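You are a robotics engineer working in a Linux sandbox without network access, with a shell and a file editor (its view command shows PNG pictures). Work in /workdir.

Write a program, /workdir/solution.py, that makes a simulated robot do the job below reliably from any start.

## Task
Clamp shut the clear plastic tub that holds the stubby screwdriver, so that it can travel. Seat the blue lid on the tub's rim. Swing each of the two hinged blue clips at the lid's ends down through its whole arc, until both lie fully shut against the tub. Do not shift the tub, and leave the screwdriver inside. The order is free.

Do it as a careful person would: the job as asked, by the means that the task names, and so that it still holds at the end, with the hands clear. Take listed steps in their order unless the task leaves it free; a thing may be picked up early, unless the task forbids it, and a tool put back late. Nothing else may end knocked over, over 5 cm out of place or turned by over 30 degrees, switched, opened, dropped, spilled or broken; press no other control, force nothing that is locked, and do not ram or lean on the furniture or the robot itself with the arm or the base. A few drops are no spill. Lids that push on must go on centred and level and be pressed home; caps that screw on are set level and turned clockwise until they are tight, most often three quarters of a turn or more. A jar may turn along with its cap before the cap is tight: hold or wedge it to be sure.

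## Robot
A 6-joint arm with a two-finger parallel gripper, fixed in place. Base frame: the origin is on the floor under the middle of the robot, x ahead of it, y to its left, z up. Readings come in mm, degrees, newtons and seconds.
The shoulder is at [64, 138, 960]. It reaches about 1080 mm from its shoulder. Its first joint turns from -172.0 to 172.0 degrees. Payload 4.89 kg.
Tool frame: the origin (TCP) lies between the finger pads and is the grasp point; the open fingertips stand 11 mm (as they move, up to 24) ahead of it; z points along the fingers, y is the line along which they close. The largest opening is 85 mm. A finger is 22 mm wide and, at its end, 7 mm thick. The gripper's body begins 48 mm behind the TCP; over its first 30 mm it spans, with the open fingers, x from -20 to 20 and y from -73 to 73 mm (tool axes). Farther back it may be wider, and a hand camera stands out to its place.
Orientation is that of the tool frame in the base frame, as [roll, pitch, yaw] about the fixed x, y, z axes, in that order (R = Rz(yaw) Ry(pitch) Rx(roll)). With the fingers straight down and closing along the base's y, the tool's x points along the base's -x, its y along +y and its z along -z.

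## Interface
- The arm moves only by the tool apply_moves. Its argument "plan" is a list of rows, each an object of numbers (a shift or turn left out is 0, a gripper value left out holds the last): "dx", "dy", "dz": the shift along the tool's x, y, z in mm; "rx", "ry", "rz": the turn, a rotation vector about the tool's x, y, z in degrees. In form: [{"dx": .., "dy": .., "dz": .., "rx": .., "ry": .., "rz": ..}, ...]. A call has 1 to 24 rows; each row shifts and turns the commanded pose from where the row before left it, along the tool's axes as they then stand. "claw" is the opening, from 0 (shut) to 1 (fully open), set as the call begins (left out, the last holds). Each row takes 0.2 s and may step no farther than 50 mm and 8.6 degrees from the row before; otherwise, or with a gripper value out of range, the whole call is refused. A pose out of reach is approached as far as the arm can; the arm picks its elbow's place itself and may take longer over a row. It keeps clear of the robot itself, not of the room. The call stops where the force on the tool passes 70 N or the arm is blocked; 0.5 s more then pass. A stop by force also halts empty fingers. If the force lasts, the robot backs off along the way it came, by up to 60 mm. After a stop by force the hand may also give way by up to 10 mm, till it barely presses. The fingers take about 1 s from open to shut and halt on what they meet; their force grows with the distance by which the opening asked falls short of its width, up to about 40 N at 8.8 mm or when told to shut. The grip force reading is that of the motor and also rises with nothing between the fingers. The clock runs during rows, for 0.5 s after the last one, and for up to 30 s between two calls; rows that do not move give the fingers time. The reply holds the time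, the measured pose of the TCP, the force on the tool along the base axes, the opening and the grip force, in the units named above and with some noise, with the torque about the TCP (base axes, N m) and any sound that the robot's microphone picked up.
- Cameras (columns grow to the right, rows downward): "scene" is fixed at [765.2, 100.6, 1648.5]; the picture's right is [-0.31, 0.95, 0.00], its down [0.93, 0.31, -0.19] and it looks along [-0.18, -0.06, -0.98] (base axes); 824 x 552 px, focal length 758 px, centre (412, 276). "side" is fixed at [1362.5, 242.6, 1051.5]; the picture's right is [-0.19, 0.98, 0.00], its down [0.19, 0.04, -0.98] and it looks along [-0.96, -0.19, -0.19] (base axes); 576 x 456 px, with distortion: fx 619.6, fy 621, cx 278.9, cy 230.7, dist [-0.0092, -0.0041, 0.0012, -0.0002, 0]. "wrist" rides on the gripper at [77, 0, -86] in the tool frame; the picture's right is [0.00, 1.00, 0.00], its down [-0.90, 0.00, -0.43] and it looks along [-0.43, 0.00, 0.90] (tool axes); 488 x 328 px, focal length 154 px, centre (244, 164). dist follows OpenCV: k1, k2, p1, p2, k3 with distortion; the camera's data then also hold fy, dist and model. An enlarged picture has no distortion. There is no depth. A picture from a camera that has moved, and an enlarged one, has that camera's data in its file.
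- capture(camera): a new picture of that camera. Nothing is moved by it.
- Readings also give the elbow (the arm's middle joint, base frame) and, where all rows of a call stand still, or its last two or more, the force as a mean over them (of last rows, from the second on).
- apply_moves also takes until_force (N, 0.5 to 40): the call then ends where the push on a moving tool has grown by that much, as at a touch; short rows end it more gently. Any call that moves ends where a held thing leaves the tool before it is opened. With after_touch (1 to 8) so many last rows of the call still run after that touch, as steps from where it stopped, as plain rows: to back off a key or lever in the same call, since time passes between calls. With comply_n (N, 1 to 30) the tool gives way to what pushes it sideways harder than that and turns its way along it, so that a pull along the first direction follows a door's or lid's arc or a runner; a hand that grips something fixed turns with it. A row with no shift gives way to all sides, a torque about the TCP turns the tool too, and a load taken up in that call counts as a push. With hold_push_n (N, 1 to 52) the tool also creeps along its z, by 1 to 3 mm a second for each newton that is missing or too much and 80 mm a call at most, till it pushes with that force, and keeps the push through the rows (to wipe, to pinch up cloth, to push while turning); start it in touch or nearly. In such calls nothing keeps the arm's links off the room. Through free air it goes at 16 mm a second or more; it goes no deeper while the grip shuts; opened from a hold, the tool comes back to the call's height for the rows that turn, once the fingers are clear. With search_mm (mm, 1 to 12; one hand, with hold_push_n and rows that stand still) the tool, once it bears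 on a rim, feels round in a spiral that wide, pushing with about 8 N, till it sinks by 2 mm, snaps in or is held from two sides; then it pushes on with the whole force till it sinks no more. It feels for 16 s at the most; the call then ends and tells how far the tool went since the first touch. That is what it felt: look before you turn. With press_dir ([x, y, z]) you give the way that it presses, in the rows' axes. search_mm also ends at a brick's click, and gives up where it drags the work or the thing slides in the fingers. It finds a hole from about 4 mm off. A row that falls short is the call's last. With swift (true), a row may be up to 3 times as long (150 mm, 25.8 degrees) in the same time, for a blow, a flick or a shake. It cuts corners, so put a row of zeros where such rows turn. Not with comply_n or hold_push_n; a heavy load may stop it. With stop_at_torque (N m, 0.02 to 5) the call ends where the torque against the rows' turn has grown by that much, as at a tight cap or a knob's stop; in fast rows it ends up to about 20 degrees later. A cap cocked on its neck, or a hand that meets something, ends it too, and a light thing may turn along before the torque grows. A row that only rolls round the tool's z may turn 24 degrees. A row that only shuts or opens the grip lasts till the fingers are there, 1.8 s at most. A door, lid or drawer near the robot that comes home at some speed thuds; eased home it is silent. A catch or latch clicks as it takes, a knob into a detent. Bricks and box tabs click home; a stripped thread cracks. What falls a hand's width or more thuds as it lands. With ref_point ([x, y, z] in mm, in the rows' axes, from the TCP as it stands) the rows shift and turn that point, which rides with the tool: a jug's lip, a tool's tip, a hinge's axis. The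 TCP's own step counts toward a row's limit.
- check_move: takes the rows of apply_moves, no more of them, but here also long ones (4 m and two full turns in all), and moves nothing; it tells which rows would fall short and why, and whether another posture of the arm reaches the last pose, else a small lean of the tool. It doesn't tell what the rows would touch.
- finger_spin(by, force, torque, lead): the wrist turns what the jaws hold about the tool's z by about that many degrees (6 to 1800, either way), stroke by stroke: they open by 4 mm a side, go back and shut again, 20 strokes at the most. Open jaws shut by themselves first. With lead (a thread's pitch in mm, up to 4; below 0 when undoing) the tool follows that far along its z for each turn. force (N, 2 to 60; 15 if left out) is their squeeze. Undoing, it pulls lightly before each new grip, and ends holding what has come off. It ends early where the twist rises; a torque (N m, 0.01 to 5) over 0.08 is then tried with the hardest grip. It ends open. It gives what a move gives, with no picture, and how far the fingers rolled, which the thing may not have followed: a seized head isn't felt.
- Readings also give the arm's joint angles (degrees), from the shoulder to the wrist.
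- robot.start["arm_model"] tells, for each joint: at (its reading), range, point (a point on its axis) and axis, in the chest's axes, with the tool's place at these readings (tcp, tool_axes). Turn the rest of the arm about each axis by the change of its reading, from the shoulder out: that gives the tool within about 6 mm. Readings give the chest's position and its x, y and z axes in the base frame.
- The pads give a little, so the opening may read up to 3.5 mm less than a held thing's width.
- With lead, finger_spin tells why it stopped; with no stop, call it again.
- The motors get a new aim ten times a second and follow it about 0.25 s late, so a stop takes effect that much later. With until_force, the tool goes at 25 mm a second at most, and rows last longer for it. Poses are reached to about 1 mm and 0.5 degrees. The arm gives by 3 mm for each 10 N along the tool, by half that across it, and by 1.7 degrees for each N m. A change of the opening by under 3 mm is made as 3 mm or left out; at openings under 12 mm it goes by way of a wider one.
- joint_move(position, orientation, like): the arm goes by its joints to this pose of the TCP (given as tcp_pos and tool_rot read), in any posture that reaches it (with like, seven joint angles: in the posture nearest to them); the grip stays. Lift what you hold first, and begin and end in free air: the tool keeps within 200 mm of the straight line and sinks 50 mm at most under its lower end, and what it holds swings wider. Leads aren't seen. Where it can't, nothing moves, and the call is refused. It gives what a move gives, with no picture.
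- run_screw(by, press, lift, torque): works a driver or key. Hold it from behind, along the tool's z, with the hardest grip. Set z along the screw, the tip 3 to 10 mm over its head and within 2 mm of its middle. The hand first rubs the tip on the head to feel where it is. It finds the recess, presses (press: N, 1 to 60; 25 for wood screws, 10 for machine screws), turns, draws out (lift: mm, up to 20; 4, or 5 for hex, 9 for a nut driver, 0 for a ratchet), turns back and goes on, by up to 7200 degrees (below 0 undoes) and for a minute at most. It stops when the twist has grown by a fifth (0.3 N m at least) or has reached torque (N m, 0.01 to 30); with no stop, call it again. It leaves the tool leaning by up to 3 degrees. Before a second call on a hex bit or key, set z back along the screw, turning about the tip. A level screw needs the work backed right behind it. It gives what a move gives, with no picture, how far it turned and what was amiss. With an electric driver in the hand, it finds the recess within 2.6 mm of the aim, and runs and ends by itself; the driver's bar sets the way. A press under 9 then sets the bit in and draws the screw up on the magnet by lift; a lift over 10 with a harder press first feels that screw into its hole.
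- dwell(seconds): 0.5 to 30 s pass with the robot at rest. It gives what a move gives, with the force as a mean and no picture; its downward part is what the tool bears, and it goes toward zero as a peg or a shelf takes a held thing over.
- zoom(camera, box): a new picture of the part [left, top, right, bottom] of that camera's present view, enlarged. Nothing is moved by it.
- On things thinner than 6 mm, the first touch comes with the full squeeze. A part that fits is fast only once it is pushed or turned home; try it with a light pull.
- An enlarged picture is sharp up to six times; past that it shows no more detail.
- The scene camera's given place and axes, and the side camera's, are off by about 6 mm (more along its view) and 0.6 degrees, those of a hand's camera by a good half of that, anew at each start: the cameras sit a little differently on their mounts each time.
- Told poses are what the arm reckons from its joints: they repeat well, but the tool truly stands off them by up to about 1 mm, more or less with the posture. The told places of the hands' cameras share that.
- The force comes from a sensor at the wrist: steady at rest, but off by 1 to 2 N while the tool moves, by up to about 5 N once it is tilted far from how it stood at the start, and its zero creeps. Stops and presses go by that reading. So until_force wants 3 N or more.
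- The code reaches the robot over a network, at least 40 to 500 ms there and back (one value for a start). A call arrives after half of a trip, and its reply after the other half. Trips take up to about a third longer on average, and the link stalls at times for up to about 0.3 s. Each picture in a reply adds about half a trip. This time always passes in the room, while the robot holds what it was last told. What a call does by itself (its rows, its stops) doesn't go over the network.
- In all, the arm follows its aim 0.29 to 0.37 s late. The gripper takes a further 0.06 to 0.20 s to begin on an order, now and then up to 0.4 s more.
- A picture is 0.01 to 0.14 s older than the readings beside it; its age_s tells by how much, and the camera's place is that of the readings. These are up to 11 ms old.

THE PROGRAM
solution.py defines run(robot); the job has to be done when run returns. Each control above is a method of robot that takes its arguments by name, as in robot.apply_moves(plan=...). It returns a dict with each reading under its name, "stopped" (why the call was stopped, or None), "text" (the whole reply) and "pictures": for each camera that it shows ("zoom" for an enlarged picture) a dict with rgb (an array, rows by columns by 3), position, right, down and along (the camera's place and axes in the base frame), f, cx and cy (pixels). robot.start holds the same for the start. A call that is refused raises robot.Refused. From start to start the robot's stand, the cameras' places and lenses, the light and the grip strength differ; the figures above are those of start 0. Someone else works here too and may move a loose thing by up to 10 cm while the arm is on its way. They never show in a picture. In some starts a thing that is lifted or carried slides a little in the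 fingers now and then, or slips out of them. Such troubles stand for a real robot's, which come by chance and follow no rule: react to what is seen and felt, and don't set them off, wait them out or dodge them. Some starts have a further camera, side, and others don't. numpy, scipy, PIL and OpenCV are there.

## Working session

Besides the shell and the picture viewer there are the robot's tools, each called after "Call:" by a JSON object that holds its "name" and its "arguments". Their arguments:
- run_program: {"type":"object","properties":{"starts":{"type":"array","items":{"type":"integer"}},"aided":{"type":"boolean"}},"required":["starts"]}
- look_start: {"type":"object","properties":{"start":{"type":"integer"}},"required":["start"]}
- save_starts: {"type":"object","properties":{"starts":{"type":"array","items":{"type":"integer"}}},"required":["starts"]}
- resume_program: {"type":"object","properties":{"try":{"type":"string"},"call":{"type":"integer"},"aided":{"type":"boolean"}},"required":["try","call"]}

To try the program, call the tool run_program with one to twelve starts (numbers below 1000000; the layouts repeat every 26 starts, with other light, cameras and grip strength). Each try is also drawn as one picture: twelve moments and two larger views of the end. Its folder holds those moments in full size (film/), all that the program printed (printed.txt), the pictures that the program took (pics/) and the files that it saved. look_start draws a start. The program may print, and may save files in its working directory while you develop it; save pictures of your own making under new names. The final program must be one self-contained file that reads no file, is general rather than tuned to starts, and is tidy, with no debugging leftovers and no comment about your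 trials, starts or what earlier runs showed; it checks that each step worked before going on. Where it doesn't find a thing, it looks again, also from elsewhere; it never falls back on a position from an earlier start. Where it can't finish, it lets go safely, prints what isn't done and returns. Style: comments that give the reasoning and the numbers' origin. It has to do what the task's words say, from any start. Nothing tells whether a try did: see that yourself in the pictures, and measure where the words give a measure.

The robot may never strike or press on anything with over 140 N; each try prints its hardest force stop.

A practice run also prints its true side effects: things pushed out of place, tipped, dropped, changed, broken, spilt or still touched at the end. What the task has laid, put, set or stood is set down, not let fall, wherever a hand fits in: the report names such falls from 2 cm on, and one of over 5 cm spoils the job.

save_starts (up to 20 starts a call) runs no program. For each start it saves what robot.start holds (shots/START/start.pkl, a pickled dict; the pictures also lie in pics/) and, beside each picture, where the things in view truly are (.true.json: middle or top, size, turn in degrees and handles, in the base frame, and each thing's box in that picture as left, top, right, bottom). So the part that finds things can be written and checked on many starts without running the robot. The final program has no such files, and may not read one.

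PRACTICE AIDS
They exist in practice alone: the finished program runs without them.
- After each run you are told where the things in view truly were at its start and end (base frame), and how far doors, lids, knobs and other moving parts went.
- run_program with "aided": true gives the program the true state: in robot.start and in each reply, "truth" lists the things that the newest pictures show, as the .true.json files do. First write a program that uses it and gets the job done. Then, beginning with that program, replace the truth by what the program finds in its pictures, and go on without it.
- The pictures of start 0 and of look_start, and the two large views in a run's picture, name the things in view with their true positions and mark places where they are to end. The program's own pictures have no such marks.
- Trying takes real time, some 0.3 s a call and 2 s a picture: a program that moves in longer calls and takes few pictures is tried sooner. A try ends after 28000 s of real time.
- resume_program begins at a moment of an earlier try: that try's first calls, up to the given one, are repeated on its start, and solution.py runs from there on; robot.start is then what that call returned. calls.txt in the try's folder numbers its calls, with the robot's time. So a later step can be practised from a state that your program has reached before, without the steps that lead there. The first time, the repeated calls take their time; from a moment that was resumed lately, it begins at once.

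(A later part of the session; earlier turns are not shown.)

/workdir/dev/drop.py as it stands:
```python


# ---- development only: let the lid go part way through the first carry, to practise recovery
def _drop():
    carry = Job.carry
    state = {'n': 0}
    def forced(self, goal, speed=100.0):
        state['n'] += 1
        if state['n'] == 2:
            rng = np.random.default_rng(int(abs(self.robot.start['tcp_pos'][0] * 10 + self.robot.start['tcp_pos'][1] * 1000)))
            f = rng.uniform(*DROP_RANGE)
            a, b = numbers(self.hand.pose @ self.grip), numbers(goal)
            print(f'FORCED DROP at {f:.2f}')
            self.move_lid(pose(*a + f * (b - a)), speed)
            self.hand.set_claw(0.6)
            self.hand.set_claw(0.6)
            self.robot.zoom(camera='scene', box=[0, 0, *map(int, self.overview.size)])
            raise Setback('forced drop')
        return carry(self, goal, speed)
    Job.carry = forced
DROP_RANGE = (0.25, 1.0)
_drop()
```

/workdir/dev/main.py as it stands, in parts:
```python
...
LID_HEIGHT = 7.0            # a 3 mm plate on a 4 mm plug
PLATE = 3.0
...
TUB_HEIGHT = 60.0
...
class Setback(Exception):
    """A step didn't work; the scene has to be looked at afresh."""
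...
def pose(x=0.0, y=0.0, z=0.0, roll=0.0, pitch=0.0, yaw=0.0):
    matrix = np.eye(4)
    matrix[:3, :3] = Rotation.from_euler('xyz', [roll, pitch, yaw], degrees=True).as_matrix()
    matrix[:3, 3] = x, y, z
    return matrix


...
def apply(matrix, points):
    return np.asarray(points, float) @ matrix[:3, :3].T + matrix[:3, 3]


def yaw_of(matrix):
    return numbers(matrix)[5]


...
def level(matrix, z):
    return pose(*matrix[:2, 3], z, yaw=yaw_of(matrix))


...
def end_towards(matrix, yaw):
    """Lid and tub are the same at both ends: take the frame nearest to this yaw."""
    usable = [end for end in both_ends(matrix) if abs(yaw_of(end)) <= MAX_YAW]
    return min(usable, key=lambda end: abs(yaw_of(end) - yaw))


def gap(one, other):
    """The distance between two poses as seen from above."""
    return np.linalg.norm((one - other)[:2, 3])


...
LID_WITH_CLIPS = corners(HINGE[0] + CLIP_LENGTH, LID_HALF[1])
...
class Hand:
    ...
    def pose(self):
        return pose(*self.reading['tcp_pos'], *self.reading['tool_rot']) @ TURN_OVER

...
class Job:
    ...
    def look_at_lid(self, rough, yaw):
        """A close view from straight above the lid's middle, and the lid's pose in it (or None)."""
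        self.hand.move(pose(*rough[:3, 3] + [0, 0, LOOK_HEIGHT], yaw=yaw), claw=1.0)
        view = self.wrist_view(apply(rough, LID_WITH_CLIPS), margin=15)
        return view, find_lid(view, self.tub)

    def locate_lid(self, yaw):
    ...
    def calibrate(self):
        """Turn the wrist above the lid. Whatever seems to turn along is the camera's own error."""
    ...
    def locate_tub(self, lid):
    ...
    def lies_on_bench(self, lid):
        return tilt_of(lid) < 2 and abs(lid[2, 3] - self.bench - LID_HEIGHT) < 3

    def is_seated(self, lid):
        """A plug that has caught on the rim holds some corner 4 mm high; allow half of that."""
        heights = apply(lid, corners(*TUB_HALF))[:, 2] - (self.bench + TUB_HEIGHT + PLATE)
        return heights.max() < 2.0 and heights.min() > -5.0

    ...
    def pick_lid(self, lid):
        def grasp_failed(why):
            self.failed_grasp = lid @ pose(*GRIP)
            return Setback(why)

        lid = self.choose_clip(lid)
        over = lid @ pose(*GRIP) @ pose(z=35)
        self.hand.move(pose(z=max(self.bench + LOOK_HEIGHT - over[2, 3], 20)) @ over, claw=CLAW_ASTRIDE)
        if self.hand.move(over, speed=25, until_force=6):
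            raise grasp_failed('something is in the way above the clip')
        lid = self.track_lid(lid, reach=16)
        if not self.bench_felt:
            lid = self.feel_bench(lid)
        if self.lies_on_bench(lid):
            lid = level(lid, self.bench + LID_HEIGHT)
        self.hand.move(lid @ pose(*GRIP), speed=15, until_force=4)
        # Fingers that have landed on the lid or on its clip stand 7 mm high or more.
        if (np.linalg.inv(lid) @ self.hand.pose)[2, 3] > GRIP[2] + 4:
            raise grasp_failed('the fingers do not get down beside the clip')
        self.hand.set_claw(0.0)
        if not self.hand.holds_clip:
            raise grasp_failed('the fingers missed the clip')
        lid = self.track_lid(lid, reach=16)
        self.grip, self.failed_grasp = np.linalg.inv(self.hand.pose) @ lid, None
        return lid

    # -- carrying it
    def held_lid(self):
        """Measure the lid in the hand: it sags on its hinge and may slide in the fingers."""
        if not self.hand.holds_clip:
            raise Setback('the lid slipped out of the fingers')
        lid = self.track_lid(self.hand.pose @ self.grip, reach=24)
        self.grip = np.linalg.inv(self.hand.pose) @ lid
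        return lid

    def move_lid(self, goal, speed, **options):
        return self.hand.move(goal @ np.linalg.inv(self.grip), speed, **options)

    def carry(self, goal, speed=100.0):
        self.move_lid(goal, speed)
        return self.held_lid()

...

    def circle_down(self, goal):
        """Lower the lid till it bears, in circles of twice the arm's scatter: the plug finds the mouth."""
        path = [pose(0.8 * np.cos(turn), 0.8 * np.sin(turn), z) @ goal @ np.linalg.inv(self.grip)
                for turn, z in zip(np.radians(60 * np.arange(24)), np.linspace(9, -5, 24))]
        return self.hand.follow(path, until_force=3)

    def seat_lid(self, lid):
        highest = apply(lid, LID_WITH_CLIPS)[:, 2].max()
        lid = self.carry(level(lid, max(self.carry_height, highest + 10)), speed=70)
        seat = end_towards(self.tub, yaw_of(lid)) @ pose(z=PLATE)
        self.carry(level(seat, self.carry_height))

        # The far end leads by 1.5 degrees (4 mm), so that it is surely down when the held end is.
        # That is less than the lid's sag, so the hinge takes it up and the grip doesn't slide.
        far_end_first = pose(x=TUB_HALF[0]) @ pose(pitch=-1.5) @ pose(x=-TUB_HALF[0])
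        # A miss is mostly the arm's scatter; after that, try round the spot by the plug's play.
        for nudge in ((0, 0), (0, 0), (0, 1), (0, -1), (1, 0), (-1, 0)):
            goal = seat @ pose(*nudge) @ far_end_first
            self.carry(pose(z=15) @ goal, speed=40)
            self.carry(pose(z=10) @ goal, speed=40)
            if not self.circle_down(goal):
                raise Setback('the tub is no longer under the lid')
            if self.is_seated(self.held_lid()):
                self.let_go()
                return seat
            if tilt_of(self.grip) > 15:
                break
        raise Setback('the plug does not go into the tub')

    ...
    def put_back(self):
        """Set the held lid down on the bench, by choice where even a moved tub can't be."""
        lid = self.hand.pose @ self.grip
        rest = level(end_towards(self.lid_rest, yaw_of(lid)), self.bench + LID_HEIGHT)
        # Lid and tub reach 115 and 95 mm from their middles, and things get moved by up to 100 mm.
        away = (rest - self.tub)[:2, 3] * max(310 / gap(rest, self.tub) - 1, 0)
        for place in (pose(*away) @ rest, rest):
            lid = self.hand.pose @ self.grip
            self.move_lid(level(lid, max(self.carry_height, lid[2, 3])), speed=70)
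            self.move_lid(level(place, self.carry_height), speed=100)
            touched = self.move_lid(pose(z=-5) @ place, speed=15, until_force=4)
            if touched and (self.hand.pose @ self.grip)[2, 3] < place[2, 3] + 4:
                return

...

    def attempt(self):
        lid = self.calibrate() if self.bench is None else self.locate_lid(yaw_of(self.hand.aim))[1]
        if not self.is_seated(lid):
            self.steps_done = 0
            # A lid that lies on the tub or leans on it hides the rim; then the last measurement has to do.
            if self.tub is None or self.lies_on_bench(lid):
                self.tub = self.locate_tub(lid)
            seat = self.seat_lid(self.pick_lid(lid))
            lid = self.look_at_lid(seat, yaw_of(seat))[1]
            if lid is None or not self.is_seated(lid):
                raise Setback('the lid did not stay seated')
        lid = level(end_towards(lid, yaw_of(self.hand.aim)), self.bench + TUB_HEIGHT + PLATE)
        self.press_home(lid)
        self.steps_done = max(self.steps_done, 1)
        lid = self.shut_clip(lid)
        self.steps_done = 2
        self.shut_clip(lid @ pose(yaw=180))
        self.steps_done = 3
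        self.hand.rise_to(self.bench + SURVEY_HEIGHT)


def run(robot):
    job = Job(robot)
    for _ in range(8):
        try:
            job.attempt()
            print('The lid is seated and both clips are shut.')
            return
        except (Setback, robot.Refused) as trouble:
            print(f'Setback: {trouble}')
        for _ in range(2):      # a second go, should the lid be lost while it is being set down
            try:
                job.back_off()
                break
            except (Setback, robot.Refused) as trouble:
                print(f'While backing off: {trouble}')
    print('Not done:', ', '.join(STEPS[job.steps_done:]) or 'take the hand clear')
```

Call:
{"name": "run_program", "arguments": {"starts": [23,24,25,26,27,28,29,30]}}

```text
start 23: the program ran to its end; ended at 153 s after 85 calls; force stops 0; side effects: none; picture: runs/017_start23/film.png
truly, at the start (base frame, mm): spares tub middle [770.0, 300.0, 790.0], turned -90.0 degrees; right lid clip middle [740.0, -45.0, 767.0], turned to 99.9 degrees (shut 0.0, open 100.0); left lid clip middle [740.0, 145.0, 767.0], turned to 99.9 degrees (shut 0.0, open 100.0)
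truly, at the end (base frame, mm): spares tub middle [769.0, 300.0, 790.0], turned -90.0 degrees; right lid clip middle [769.0, 215.0, 812.0], turned to 0.2 degrees (shut 0.0, open 100.0); left lid clip middle [768.0, 386.0, 812.0], turned to 0.1 degrees (shut 0.0, open 100.0); tub lid middle [768.0, 301.0, 819.0], turned -90.0 degrees; stubby screwdriver middle [769.0, 300.0, 778.0], turned -90.0 degrees; usb supply plug middle [980.0, 260.0, 783.0], turned -90.0 degrees; cell checker middle [1025.0, 375.0, 770.0], turned -78.0 degrees; third motor middle [928.0, -56.0, 834.0], turned to 0.0 degrees (shut 0.0, open 360.0); servo tester mains plug middle [1035.0, 510.0, 785.0], turned -90.0 degrees; servo tester mains cord middle [994.0, 549.0, 770.0]; bench scale tare button middle [916.0, 616.0, 779.0], slid to -0.0 (shut 0.0, open 2.0); yellow note pad middle [1091.0, 104.0, 763.0], turned 73.0 degrees; fireproof charging mat middle [1125.0, 395.0, 762.0], turned -90.0 degrees
truly, parts that move: right lid clip turns from 0 (shut) to 100 (open) degrees: 99.9 at the start, 0.2 to 100 on the way, 0.2 at the end; left lid clip turns from 0 (shut) to 100 (open) degrees: 99.9 at the start, 0.1 to 100 on the way, 0.1 at the end; third motor turns from 0 (shut) to 360 (open) degrees: 0 at the start, 0 to 0 on the way, 0 at the end; bench scale tare button slides from 0 (shut) to 2 (open) mm: -0 at the start, -0 to -0 on the way, -0 at the end; top drawer unit drawer slides from 0 (shut) to 455 (open) mm: 0 at the start, 0 to 0 on the way, 0 at the end
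FORCED DROP at 0.48
Setback: forced drop
The lid is seated and both clips are shut.

start 24: the program ran to its end; ended at 253 s after 135 calls; force stops 0; side effects: none; picture: runs/017_start24/film.png
truly, at the start (base frame, mm): spares tub middle [770.0, 300.0, 790.0], turned -90.0 degrees; right lid clip middle [740.0, -45.0, 767.0], turned to 99.9 degrees (shut 0.0, open 100.0); left lid clip middle [740.0, 145.0, 767.0], turned to 99.9 degrees (shut 0.0, open 100.0); tub lid middle [740.0, 50.0, 763.0], turned -90.0 degrees; third propeller nut middle [928.0, -55.0, 869.0], turned -90.0 degrees; third motor middle [928.0, -55.0, 834.0], turned to 0.0 degrees (shut 0.0, open 360.0)
truly, at the end (base frame, mm): spares tub middle [768.0, 300.0, 790.0], turned -91.0 degrees; right lid clip middle [768.0, 214.0, 812.0], turned to 0.1 degrees (shut 0.0, open 100.0); left lid clip middle [770.0, 384.0, 812.0], turned to 0.2 degrees (shut 0.0, open 100.0); tub lid middle [769.0, 299.0, 819.0], turned -91.0 degrees; stubby screwdriver middle [768.0, 300.0, 778.0], turned -91.0 degrees; usb supply plug middle [980.0, 260.0, 783.0], turned -90.0 degrees; cell checker middle [1025.0, 375.0, 770.0], turned -78.0 degrees; servo tester mains plug middle [1035.0, 510.0, 785.0], turned -90.0 degrees; servo tester mains cord middle [994.0, 549.0, 770.0]; third propeller nut middle [928.0, -55.0, 869.0], turned -90.0 degrees; fireproof charging mat middle [1125.0, 395.0, 762.0], turned -90.0 degrees; third motor middle [928.0, -55.0, 834.0], turned to 0.0 degrees (shut 0.0, open 360.0)
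truly, parts that move: right lid clip turns from 0 (shut) to 100 (open) degrees: 99.9 at the start, 0.1 to 100 on the way, 0.1 at the end; left lid clip turns from 0 (shut) to 100 (open) degrees: 99.9 at the start, 0.2 to 100 on the way, 0.2 at the end; third motor turns from 0 (shut) to 360 (open) degrees: 0 at the start, 0 to 0 on the way, 0 at the end; top drawer unit drawer slides from 0 (shut) to 455 (open) mm: 0 at the start, 0 to 0 on the way, 0 at the end
FORCED DROP at 0.38
Setback: forced drop
Setback: the plug does not go into the tub
The lid is seated and both clips are shut.

start 25: the program ran to its end; ended at 174 s after 111 calls; force stops 0; side effects: none; picture: runs/017_start25/film.png
truly, at the start (base frame, mm): spares tub middle [770.0, 300.0, 790.0], turned -90.0 degrees; right lid clip middle [740.0, -45.0, 767.0], turned to 99.9 degrees (shut 0.0, open 100.0); left lid clip middle [740.0, 145.0, 767.0], turned to 99.9 degrees (shut 0.0, open 100.0)
truly, at the end (base frame, mm): spares tub middle [770.0, 301.0, 790.0], turned -90.0 degrees; right lid clip middle [770.0, 215.0, 812.0], turned to 0.2 degrees (shut 0.0, open 100.0); left lid clip middle [771.0, 385.0, 812.0], turned to 0.1 degrees (shut 0.0, open 100.0); tub lid middle [770.0, 300.0, 819.0], turned -90.0 degrees; stubby screwdriver middle [770.0, 301.0, 778.0], turned -90.0 degrees; usb supply plug middle [980.0, 260.0, 783.0], turned -90.0 degrees; cell checker middle [1025.0, 375.0, 770.0], turned -78.0 degrees; third propeller nut middle [928.0, -55.0, 869.0], turned -90.0 degrees; third motor middle [928.0, -55.0, 834.0], turned to 0.0 degrees (shut 0.0, open 360.0); servo tester mains plug middle [1035.0, 510.0, 785.0], turned -90.0 degrees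; servo tester mains cord middle [994.0, 549.0, 770.0]; yellow note pad middle [1091.0, 104.0, 763.0], turned 73.0 degrees; fireproof charging mat middle [1125.0, 395.0, 762.0], turned -90.0 degrees
truly, parts that move: right lid clip turns from 0 (shut) to 100 (open) degrees: 99.9 at the start, 0.2 to 100 on the way, 0.2 at the end; left lid clip turns from 0 (shut) to 100 (open) degrees: 99.9 at the start, 0.1 to 100 on the way, 0.1 at the end; third motor turns from 0 (shut) to 360 (open) degrees: 0 at the start, 0 to 0 on the way, 0 at the end; notebook cover turns from 0 (shut) to 180 (open) degrees: -0 at the start, -0 to -0 on the way, -0 at the end; top drawer unit drawer slides from 0 (shut) to 455 (open) mm: 0 at the start, 0 to 0 on the way, 0 at the end
Setback: stopped in row 6: the held thing left the tool; the commanded pose is now the measured one
FORCED DROP at 0.60
Setback: forced drop
Setback: stopped in row 12: the held thing left the tool; the commanded pose is now the measured one
The lid is seated and both clips are shut.

start 26: the program ran to its end; ended at 118 s after 74 calls; force stops 0; side effects: none; picture: runs/017_start26/film.png
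truly, at the start (base frame, mm): spares tub middle [770.0, 250.0, 790.0], turned -90.0 degrees; right lid clip middle [740.0, -95.0, 767.0], turned to 99.9 degrees (shut 0.0, open 100.0); left lid clip middle [740.0, 95.0, 767.0], turned to 99.9 degrees (shut 0.0, open 100.0); stubby screwdriver middle [770.0, 250.0, 778.0], turned -90.0 degrees; tub lid middle [740.0, 0.0, 763.0], turned -90.0 degrees
truly, at the end (base frame, mm): spares tub middle [771.0, 249.0, 790.0], turned -90.0 degrees; right lid clip middle [771.0, 164.0, 812.0], turned to 0.1 degrees (shut 0.0, open 100.0); left lid clip middle [772.0, 334.0, 812.0], turned to 0.2 degrees (shut 0.0, open 100.0); tub lid middle [772.0, 249.0, 819.0], turned -90.0 degrees; stubby screwdriver middle [771.0, 249.0, 778.0], turned -90.0 degrees; usb supply plug middle [980.0, 210.0, 783.0], turned -90.0 degrees; cell checker middle [1025.0, 325.0, 770.0], turned -78.0 degrees; servo tester mains plug middle [1035.0, 460.0, 785.0], turned -90.0 degrees; servo tester mains cord middle [994.0, 499.0, 770.0]; third propeller nut middle [928.0, -105.0, 869.0], turned -90.0 degrees; fireproof charging mat middle [1125.0, 345.0, 762.0], turned -90.0 degrees; third motor middle [928.0, -105.0, 834.0], turned to 0.0 degrees (shut 0.0, open 360.0)
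truly, parts that move: right lid clip turns from 0 (shut) to 100 (open) degrees: 99.9 at the start, 0.1 to 100 on the way, 0.1 at the end; left lid clip turns from 0 (shut) to 100 (open) degrees: 99.9 at the start, 0.2 to 100 on the way, 0.2 at the end; third motor turns from 0 (shut) to 360 (open) degrees: 0 at the start, 0 to 0 on the way, 0 at the end; notebook cover turns from 0 (shut) to 180 (open) degrees: -0 at the start, -0 to -0 on the way, -0 at the end; fourth motor turns from 0 (shut) to 360 (open) degrees: 0 at the start, 0 to 0 on the way, 0 at the end; top drawer unit drawer slides from 0 (shut) to 455 (open) mm: 0 at the start, 0 to 0 on the way, 0 at the end; servo tester knob turns from 0 (shut) to 180 (open) degrees: 90 at the start, 90 to 90 on the way, 90 at the end
FORCED DROP at 0.79
Setback: forced drop
The lid is seated and both clips are shut.

start 27: the program ran to its end; ended at 143 s after 75 calls; force stops 0; side effects: none; picture: runs/017_start27/film.png
truly, at the start (base frame, mm): spares tub middle [770.0, 350.0, 790.0], turned -90.0 degrees; right lid clip middle [740.0, 5.0, 767.0], turned to 99.9 degrees (shut 0.0, open 100.0); left lid clip middle [740.0, 195.0, 767.0], turned to 99.9 degrees (shut 0.0, open 100.0); tub lid middle [740.0, 100.0, 763.0], turned -90.0 degrees; stubby screwdriver middle [770.0, 350.0, 778.0], turned -90.0 degrees
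truly, at the end (base frame, mm): spares tub middle [770.0, 350.0, 790.0], turned -90.0 degrees; right lid clip middle [770.0, 265.0, 812.0], turned to 0.2 degrees (shut 0.0, open 100.0); left lid clip middle [771.0, 435.0, 812.0], turned to 0.1 degrees (shut 0.0, open 100.0); tub lid middle [770.0, 350.0, 819.0], turned -90.0 degrees; stubby screwdriver middle [770.0, 350.0, 778.0], turned -90.0 degrees; usb supply plug middle [980.0, 310.0, 783.0], turned -90.0 degrees; cell checker middle [1025.0, 425.0, 770.0], turned -78.0 degrees; third propeller nut middle [928.0, -6.0, 869.0], turned -90.0 degrees; third motor middle [928.0, -6.0, 834.0], turned to 0.0 degrees (shut 0.0, open 360.0); servo tester mains plug middle [1035.0, 560.0, 785.0], turned -90.0 degrees; yellow note pad middle [1091.0, 154.0, 763.0], turned 73.0 degrees; fireproof charging mat middle [1125.0, 445.0, 762.0], turned -90.0 degrees
truly, parts that move: right lid clip turns from 0 (shut) to 100 (open) degrees: 99.9 at the start, 0.2 to 100 on the way, 0.2 at the end; left lid clip turns from 0 (shut) to 100 (open) degrees: 99.9 at the start, 0.1 to 100 on the way, 0.1 at the end; third motor turns from 0 (shut) to 360 (open) degrees: 0 at the start, 0 to 0 on the way, 0 at the end; notebook cover turns from 0 (shut) to 180 (open) degrees: -0 at the start, -0 to -0 on the way, -0 at the end; top drawer unit drawer slides from 0 (shut) to 455 (open) mm: 0 at the start, 0 to 0 on the way, 0 at the end
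FORCED DROP at 0.58
Setback: forced drop
The lid is seated and both clips are shut.

start 28: the program ran to its end; ended at 122 s after 79 calls; force stops 0; side effects: none; picture: runs/017_start28/film.png
truly, at the start (base frame, mm): spares tub middle [770.0, 300.0, 790.0], turned -90.0 degrees; right lid clip middle [740.0, -45.0, 767.0], turned to 99.9 degrees (shut 0.0, open 100.0); left lid clip middle [740.0, 145.0, 767.0], turned to 99.9 degrees (shut 0.0, open 100.0)
truly, at the end (base frame, mm): spares tub middle [766.0, 300.0, 790.0], turned -90.0 degrees; right lid clip middle [769.0, 215.0, 812.0], turned to 0.2 degrees (shut 0.0, open 100.0); left lid clip middle [770.0, 385.0, 812.0], turned to 0.1 degrees (shut 0.0, open 100.0); tub lid middle [770.0, 300.0, 819.0], turned -90.0 degrees; stubby screwdriver middle [766.0, 300.0, 778.0], turned -90.0 degrees; usb supply plug middle [980.0, 260.0, 783.0], turned -90.0 degrees; cell checker middle [1025.0, 375.0, 770.0], turned -78.0 degrees; servo tester mains plug middle [1035.0, 510.0, 785.0], turned -90.0 degrees; servo tester mains cord middle [994.0, 549.0, 770.0]; bench scale tare button middle [916.0, 616.0, 779.0], slid to -0.0 (shut 0.0, open 2.0); yellow note pad middle [1091.0, 104.0, 763.0], turned 73.0 degrees; fireproof charging mat middle [1125.0, 395.0, 762.0], turned -90.0 degrees
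truly, parts that move: right lid clip turns from 0 (shut) to 100 (open) degrees: 99.9 at the start, 0.2 to 100 on the way, 0.2 at the end; left lid clip turns from 0 (shut) to 100 (open) degrees: 99.9 at the start, 0.1 to 100 on the way, 0.1 at the end; third motor turns from 0 (shut) to 360 (open) degrees: 0 at the start, 0 to 0 on the way, 0 at the end; bench scale tare button slides from 0 (shut) to 2 (open) mm: -0 at the start, -0 to -0 on the way, -0 at the end; top drawer unit drawer slides from 0 (shut) to 455 (open) mm: 0 at the start, 0 to 0 on the way, 0 at the end
FORCED DROP at 0.36
Setback: forced drop
The lid is seated and both clips are shut.

start 29: the program ran to its end; ended at 170 s after 107 calls; force stops 0; side effects: none; picture: runs/017_start29/film.png
truly, at the start (base frame, mm): spares tub middle [770.0, 250.0, 790.0], turned -90.0 degrees; right lid clip middle [740.0, -95.0, 767.0], turned to 99.9 degrees (shut 0.0, open 100.0); left lid clip middle [740.0, 95.0, 767.0], turned to 99.9 degrees (shut 0.0, open 100.0)
truly, at the end (base frame, mm): spares tub middle [769.0, 250.0, 790.0], turned -91.0 degrees; right lid clip middle [769.0, 164.0, 812.0], turned to 0.2 degrees (shut 0.0, open 100.0); left lid clip middle [771.0, 334.0, 812.0], turned to 0.1 degrees (shut 0.0, open 100.0); tub lid middle [770.0, 249.0, 819.0], turned -91.0 degrees; stubby screwdriver middle [769.0, 250.0, 778.0], turned -91.0 degrees; usb supply plug middle [980.0, 210.0, 783.0], turned -90.0 degrees; cell checker middle [1025.0, 325.0, 770.0], turned -78.0 degrees; third propeller nut middle [928.0, -105.0, 869.0], turned -90.0 degrees; third motor middle [928.0, -105.0, 834.0], turned to 0.0 degrees (shut 0.0, open 360.0); servo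 tester mains plug middle [1035.0, 460.0, 785.0], turned -90.0 degrees; servo tester mains cord middle [994.0, 499.0, 770.0]; yellow note pad middle [1091.0, 54.0, 763.0], turned 73.0 degrees; fireproof charging mat middle [1125.0, 345.0, 762.0], turned -90.0 degrees
truly, parts that move: right lid clip turns from 0 (shut) to 100 (open) degrees: 99.9 at the start, 0.2 to 100 on the way, 0.2 at the end; left lid clip turns from 0 (shut) to 100 (open) degrees: 99.9 at the start, 0.1 to 100 on the way, 0.1 at the end; third motor turns from 0 (shut) to 360 (open) degrees: 0 at the start, 0 to 0 on the way, 0 at the end; notebook cover turns from 0 (shut) to 180 (open) degrees: -0 at the start, -0 to -0 on the way, -0 at the end; top drawer unit drawer slides from 0 (shut) to 455 (open) mm: 0 at the start, 0 to 0 on the way, 0 at the end
FORCED DROP at 0.45
Setback: forced drop
Setback: stopped in row 5: the held thing left the tool; the commanded pose is now the measured one
Setback: stopped in row 5: the held thing left the tool; the commanded pose is now the measured one
The lid is seated and both clips are shut.

start 30: the program ran to its end; ended at 112 s after 74 calls; force stops 0; side effects: none; picture: runs/017_start30/film.png
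truly, at the start (base frame, mm): spares tub middle [770.0, 350.0, 790.0], turned -90.0 degrees; right lid clip middle [740.0, 5.0, 767.0], turned to 99.9 degrees (shut 0.0, open 100.0); left lid clip middle [740.0, 195.0, 767.0], turned to 99.9 degrees (shut 0.0, open 100.0)
truly, at the end (base frame, mm): spares tub middle [771.0, 350.0, 790.0], turned -90.0 degrees; right lid clip middle [771.0, 265.0, 812.0], turned to 0.1 degrees (shut 0.0, open 100.0); left lid clip middle [772.0, 435.0, 812.0], turned to 0.2 degrees (shut 0.0, open 100.0); tub lid middle [771.0, 350.0, 819.0], turned -90.0 degrees; stubby screwdriver middle [771.0, 350.0, 778.0], turned -90.0 degrees; usb supply plug middle [980.0, 310.0, 783.0], turned -90.0 degrees; cell checker middle [1025.0, 425.0, 770.0], turned -78.0 degrees; servo tester mains plug middle [1035.0, 560.0, 785.0], turned -90.0 degrees; servo tester mains cord middle [994.0, 599.0, 770.0]; bench scale tare button middle [916.0, 666.0, 779.0], slid to -0.0 (shut 0.0, open 2.0); third propeller nut middle [928.0, -6.0, 869.0], turned -90.0 degrees; fireproof charging mat middle [1125.0, 445.0, 762.0], turned -90.0 degrees; third motor middle [928.0, -6.0, 834.0], turned to 0.0 degrees (shut 0.0, open 360.0)
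truly, parts that move: right lid clip turns from 0 (shut) to 100 (open) degrees: 99.9 at the start, 0.1 to 100 on the way, 0.1 at the end; left lid clip turns from 0 (shut) to 100 (open) degrees: 99.9 at the start, 0.2 to 100 on the way, 0.2 at the end; third motor turns from 0 (shut) to 360 (open) degrees: 0 at the start, 0 to 0 on the way, 0 at the end; bench scale tare button slides from 0 (shut) to 2 (open) mm: -0 at the start, -0 to -0 on the way, -0 at the end; notebook cover turns from 0 (shut) to 180 (open) degrees: -0 at the start, -0 to -0 on the way, -0 at the end; top drawer unit drawer slides from 0 (shut) to 455 (open) mm: 0 at the start, 0 to 0 on the way, 0 at the end
FORCED DROP at 0.79
Setback: forced drop
The lid is seated and both clips are shut.
```

```bash
cd /workdir; sed -n '/^attempt SETBACK/,$p' runs/017_start28/trace.txt | grep -v -E "^fit_outline.* 0\.[0-5][0-9]$" | cut -c1-175 | head -70; ls runs/017_start28/pics | grep png | tr '\n' ' '; ls runs/017_start28/film
```

```text
attempt SETBACK forced drop
   move 44.1 [750.3  43.1 866.2  -0.2   1.1 -90.2] F [-0.1, -0.7, 0.1] 60.0  
   move 45.2 [750.4  42.8 915.   -0.1   1.1 -90.2] F [0.0, 0.1, -0.6] 60.0  
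fit_outline [760.4 128.2 804.6   0.2 -18.7  90.2] 0.75
fit_outline [761.1 134.1 826.8   3.9  20.9  91.9] 0.70
fit_outline [760.4 128.2 804.6   0.2 -18.7  90.2] 0.75
fit_outline [760.4 128.2 804.6   0.2 -18.7  90.2] 0.75
fit_outline [760.4 128.2 804.6   0.2 -18.7  90.2] 0.75
   move 48.6 [ 759.9  128.8 1044.6    0.    -0.1  -90.3] F [-0.6, -0.1, -0.6] 84.9  
fit_outline [751.8 135.5 794.7   0.  -18.6  89.5] 1.00
   move 50.6 [751.9 135.3 919.8  -0.1  -0.1 -90.3] F [0.8, -0.4, 0.0] 84.9  
fit_outline [751.3 135.7 794.2  -0.2 -18.1  89.6] 1.00
is_seated False
   move 54.8 [751.9 174.2 906.7   0.1  -9.   -0.1] F [0.4, -0.4, 0.9] 60.0  
   move 58.9 [751.5 212.5 893.6  -0.3 -18.1  89.8] F [-0.3, -1.8, -0.1] 60.0  
   move 60.6 [751.2 212.6 872.9  -0.3 -18.1  89.8] F [0.7, -1.3, -0.3] 60.0  
fit_outline [751.6 135.7 793.8   0.5 -18.3  89.5] 1.00
   move 63.8 [752.6 223.  840.2   0.3 -18.6  89.6] F [0.6, -1.0, 0.1] 60.0  
   move 65.9 [753.8 222.7 842.8   0.  -18.6  89.7] F [1.6, -1.3, 4.7] 44.4  
fit_outline [751.6 135.8 793.7   0.6 -18.3  88.5] 1.00
pick_lid [751.6 135.8 793.7   0.6 -18.3  88.5]
   move 67.5 [753.8 233.8 868.6  -0.2  -0.3  89.7] F [0.2, -0.7, -1.8] 44.4  
fit_outline [751.5 136.1 846.4  -0.   -2.   88.5] 0.98
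   move 70.9 [770.4 397.9 867.6  -0.    1.7  90.6] F [0.1, -0.2, 0.0] 44.4  
fit_outline [770.3 299.6 848.8   0.2  -0.   89.5] 0.98
   move 72.3 [769.7 397.8 856.5  -0.1   0.5  90.6] F [0.0, -0.1, 0.0] 44.4  
fit_outline [769.4 299.9 835.7   0.1  -1.2  89.5] 0.98
   move 73.5 [769.7 397.5 851.   -0.1   0.4  91.1] F [-0.2, 0.4, 0.1] 44.4  
fit_outline [770.1 299.4 830.1   0.1  -1.3  90. ] 0.98
   move 77.2 [770.8 397.  844.2  -0.1   0.4  91.1] F [0.3, 0.3, -0.3] 44.4 stopped in row 15: the force on the tool changed by as much  
fit_outline [771.1 299.  825.4   0.1   0.3  90. ] 1.00
is_seated False
   move 78.6 [770.1 397.7 856.1  -0.3  -1.7  90.6] F [0.1, 0.0, -0.4] 44.4  
fit_outline [770.  300.4 831.8  -0.1  -3.3  89.6] 0.98
   move 79.8 [770.  398.3 851.2  -0.2   0.   90.7] F [0.2, -0.6, -0.6] 44.4  
fit_outline [769.6 300.5 829.4   0.   -1.6  89.6] 0.98
   move 84.4 [770.  397.4 841.6  -0.    0.1  90.6] F [0.4, 0.4, 2.5] 43.9 stopped in row 20: the force on the tool changed by as much  
fit_outline [769.3 299.4 822.4   0.2   0.   89.5] 1.00
is_seated True
   move 85.8 [771.4 396.8 839.9  -0.    0.1  90.6] F [0.4, -0.6, -0.2] 60.0  ['heard: snap']
   move 87.3 [770.8 397.4 913.1  -0.    0.1  90.6] F [0.0, 0.4, -0.7] 60.0  
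seat_lid [769.8 299.5 822.2   0.    0.   89.8]
   move 89.0 [770.  299.1 946.3  -0.2  -0.1  90.1] F [0.7, 0.7, 0.2] 85.1  
fit_outline [769.5 299.7 822.1   0.2  -0.2  89.5] 1.00
is_seated True
   move 91.2 [770.4 299.8 857.9  -0.1   0.   90.1] F [0.8, -0.1, 0.7] 0.0  
   move 94.5 [769.9 299.8 846.   -0.1   0.   90.1] F [0.6, -0.2, 0.4] 0.0 stopped in row 14: the force on the tool changed by as much  
   move 95.6 [770.1 299.8 870.8  -0.1  -0.   89.6] F [-0.1, -0.3, -0.5] 0.0  
   move 97.3 [770.2 403.3 870.8   0.    0.1  89.6] F [0.5, 0.0, 0.0] 0.0  
   move 98.6 [770.4 403.  850.6   0.    0.1  89.6] F [0.4, -0.3, 0.4] 0.0  
   move 103.3 [769.9 399.6 828.5   0.   -0.   89.6] F [0.5, 0.0, -0.8] 0.0  ['heard: click']
   move 104.3 [770.7 407.9 828.4   0.    0.1  89.6] F [0.7, 0.4, -0.7] 0.0  
   move 105.5 [770.5 408.  873.2   0.   -0.   89.6] F [0.3, -0.7, -0.6] 0.0  
   move 107.0 [771.3 477.3 922.5  -0.2   0.2  89.3] F [0.8, 0.0, -0.2] 85.1  
fit_outline [769.2 299.4 821.7   0.    0.   89.4] 1.00
is_seated True
clip_angle -1.00
   move 110.2 [767.5 196.5 870.2  -0.1  -0.1  89.3] F [0.0, -0.1, -0.3] 0.0  
   move 111.5 [767.8 196.8 850.9  -0.1   0.   89.3] F [0.8, 0.5, -0.6] 0.0  
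   move 116.2 [768.  199.8 827.9  -0.1   0.   89.3] F [0.1, -1.0, 0.0] 0.0  ['heard: click']
   move 117.3 [767.8 191.5 828.1  -0.1  -0.1  89.3] F [-0.1, 0.0, 0.2] 0.0  
   move 118.3 [768.4 191.5 872.9   0.3  -0.1  89.3] F [0.2, -0.5, -0.6] 0.0  
   move 120.0 [769.3 276.1 921.7   0.2   0.   89.3] F [0.4, 0.1, -0.4] 85.1  
fit_outline [769.6 300.1 822.    0.    0.  -90.6] 1.00
is_seated True
clip_angle -1.00
   move 121.6 [769.3 276.  999.5   0.2   0.   89.3] F [0.2, 0.0, -0.4] 85.1  
attempt None
000_scene.png 000_side.png 000_wrist.png 001_zoom.png 003_zoom.png 006_zoom.png 008_zoom.png 011_zoom.png 013_zoom.png 017_zoom.png 022_zoom.png 026_zoom.png 028_zoom.png 033_zoom.png 036_zoom.png 039_zoom.png 041_zoom.png 047_zoom.png 051_zoom.png 053_zoom.png 055_zoom.png 058_zoom.png 060_zoom.png 063_zoom.png 065_zoom.png 067_zoom.png 070_zoom.png 074_zoom.png 087_zoom.png 096_zoom.png 00_0s.png
01_15s.png
02_22s.png
03_35s.png
04_49s.png
05_61s.png
06_66s.png
07_77s.png
08_91s.png
09_103s.png
10_110s.png
11_122s.png
```

View /workdir/runs/017_start28/film.png

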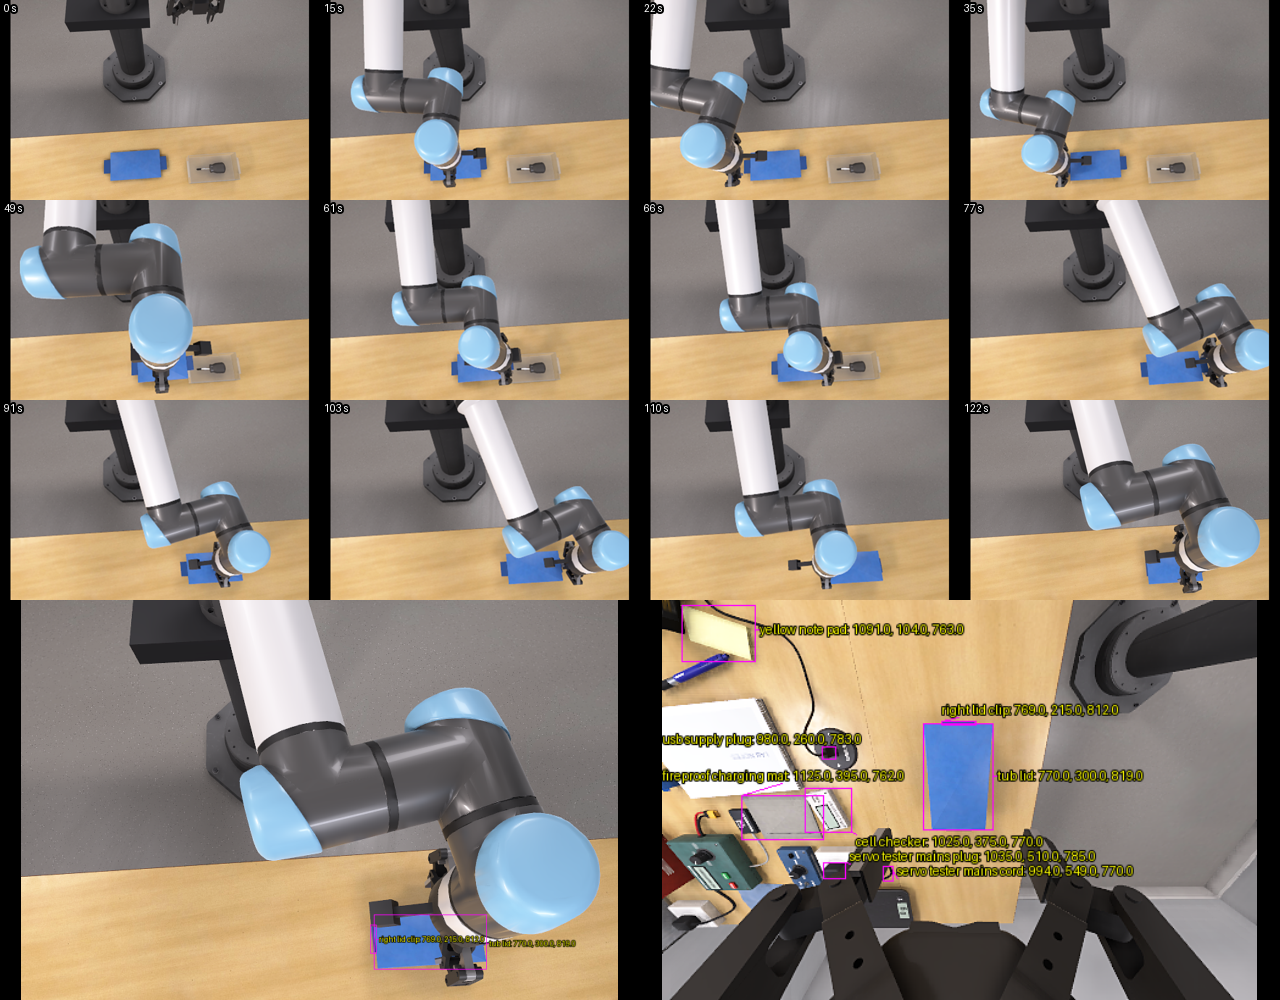

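```bash
cd /workdir; python3 - <<'EOF'
s=open('dev/main.py').read()
def rep(a,b,n=1):
    global s
    assert s.count(a)==n,(s.count(a),a)
    s=s.replace(a,b)
rep('''    def circle_down(self, goal):''','''    def lift_lid(self):
        """Level the lid at carrying height. If it leans, its upper end rises too."""
        lid = self.hand.pose @ self.grip
        highest = apply(lid, LID_WITH_CLIPS)[:, 2].max()
        self.move_lid(level(lid, max(self.carry_height, highest + 10)), speed=70)

    def circle_down(self, goal):''')
rep('''    def seat_lid(self, lid):
        highest = apply(lid, LID_WITH_CLIPS)[:, 2].max()
        lid = self.carry(level(lid, max(self.carry_height, highest + 10)), speed=70)
        seat = end_towards(self.tub, yaw_of(lid)) @ pose(z=PLATE)
''','''    def seat_lid(self):
        self.lift_lid()
        seat = end_towards(self.tub, yaw_of(self.held_lid())) @ pose(z=PLATE)
''')
rep('''        self.grip, self.failed_grasp = np.linalg.inv(self.hand.pose) @ lid, None
        return lid
''','''        self.grip, self.failed_grasp = np.linalg.inv(self.hand.pose) @ lid, None
''')
rep('''        lid = self.hand.pose @ self.grip
        rest = level(end_towards(self.lid_rest, yaw_of(lid)), self.bench + LID_HEIGHT)
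''','''        rest = level(end_towards(self.lid_rest, yaw_of(self.hand.pose)), self.bench + LID_HEIGHT)
''')
rep('''            lid = self.hand.pose @ self.grip
            self.move_lid(level(lid, max(self.carry_height, lid[2, 3])), speed=70)
''','''            self.lift_lid()
''')
a=s.index('    def attempt(self):'); b=s.index('        lid = level(end_towards(lid, yaw_of(self.hand.aim)), self.bench + TUB_HEIGHT + PLATE)')
s=s[:a]+'''    def put_lid_on(self, lid):
        """Returns the lid as it is seen on the tub, after the hand has let go."""
        self.steps_done = 0
        if self.tub is not None and gap(lid, self.tub) < 210 and not self.lies_on_bench(lid):
            # It hides the rim and may have nudged the tub. Backing off lays it aside.
            self.pick_lid(lid)
            raise Setback('the lid had fallen on the tub')
        self.tub = self.locate_tub(lid)
        self.pick_lid(lid)
        seat = self.seat_lid()
        lid = self.look_at_lid(seat, yaw_of(seat))[1]
        if lid is None or not self.is_seated(lid):
            raise Setback('the lid did not stay seated')
        return lid

    def attempt(self):
        lid = self.calibrate() if self.bench is None else self.locate_lid(yaw_of(self.hand.aim))[1]
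        if not self.is_seated(lid):
            lid = self.put_lid_on(lid)
'''+s[b:]
rep('for _ in range(8):','for _ in range(12):')
open('dev/main.py','w').write(s)
EOF
sed -i "s/if state\['n'\] == 2:/if state['n'] == 1:/" dev/drop.py
cat dev/main.py dev/drop.py dev/dbg.py > solution.py
```

```text
(no output)
```

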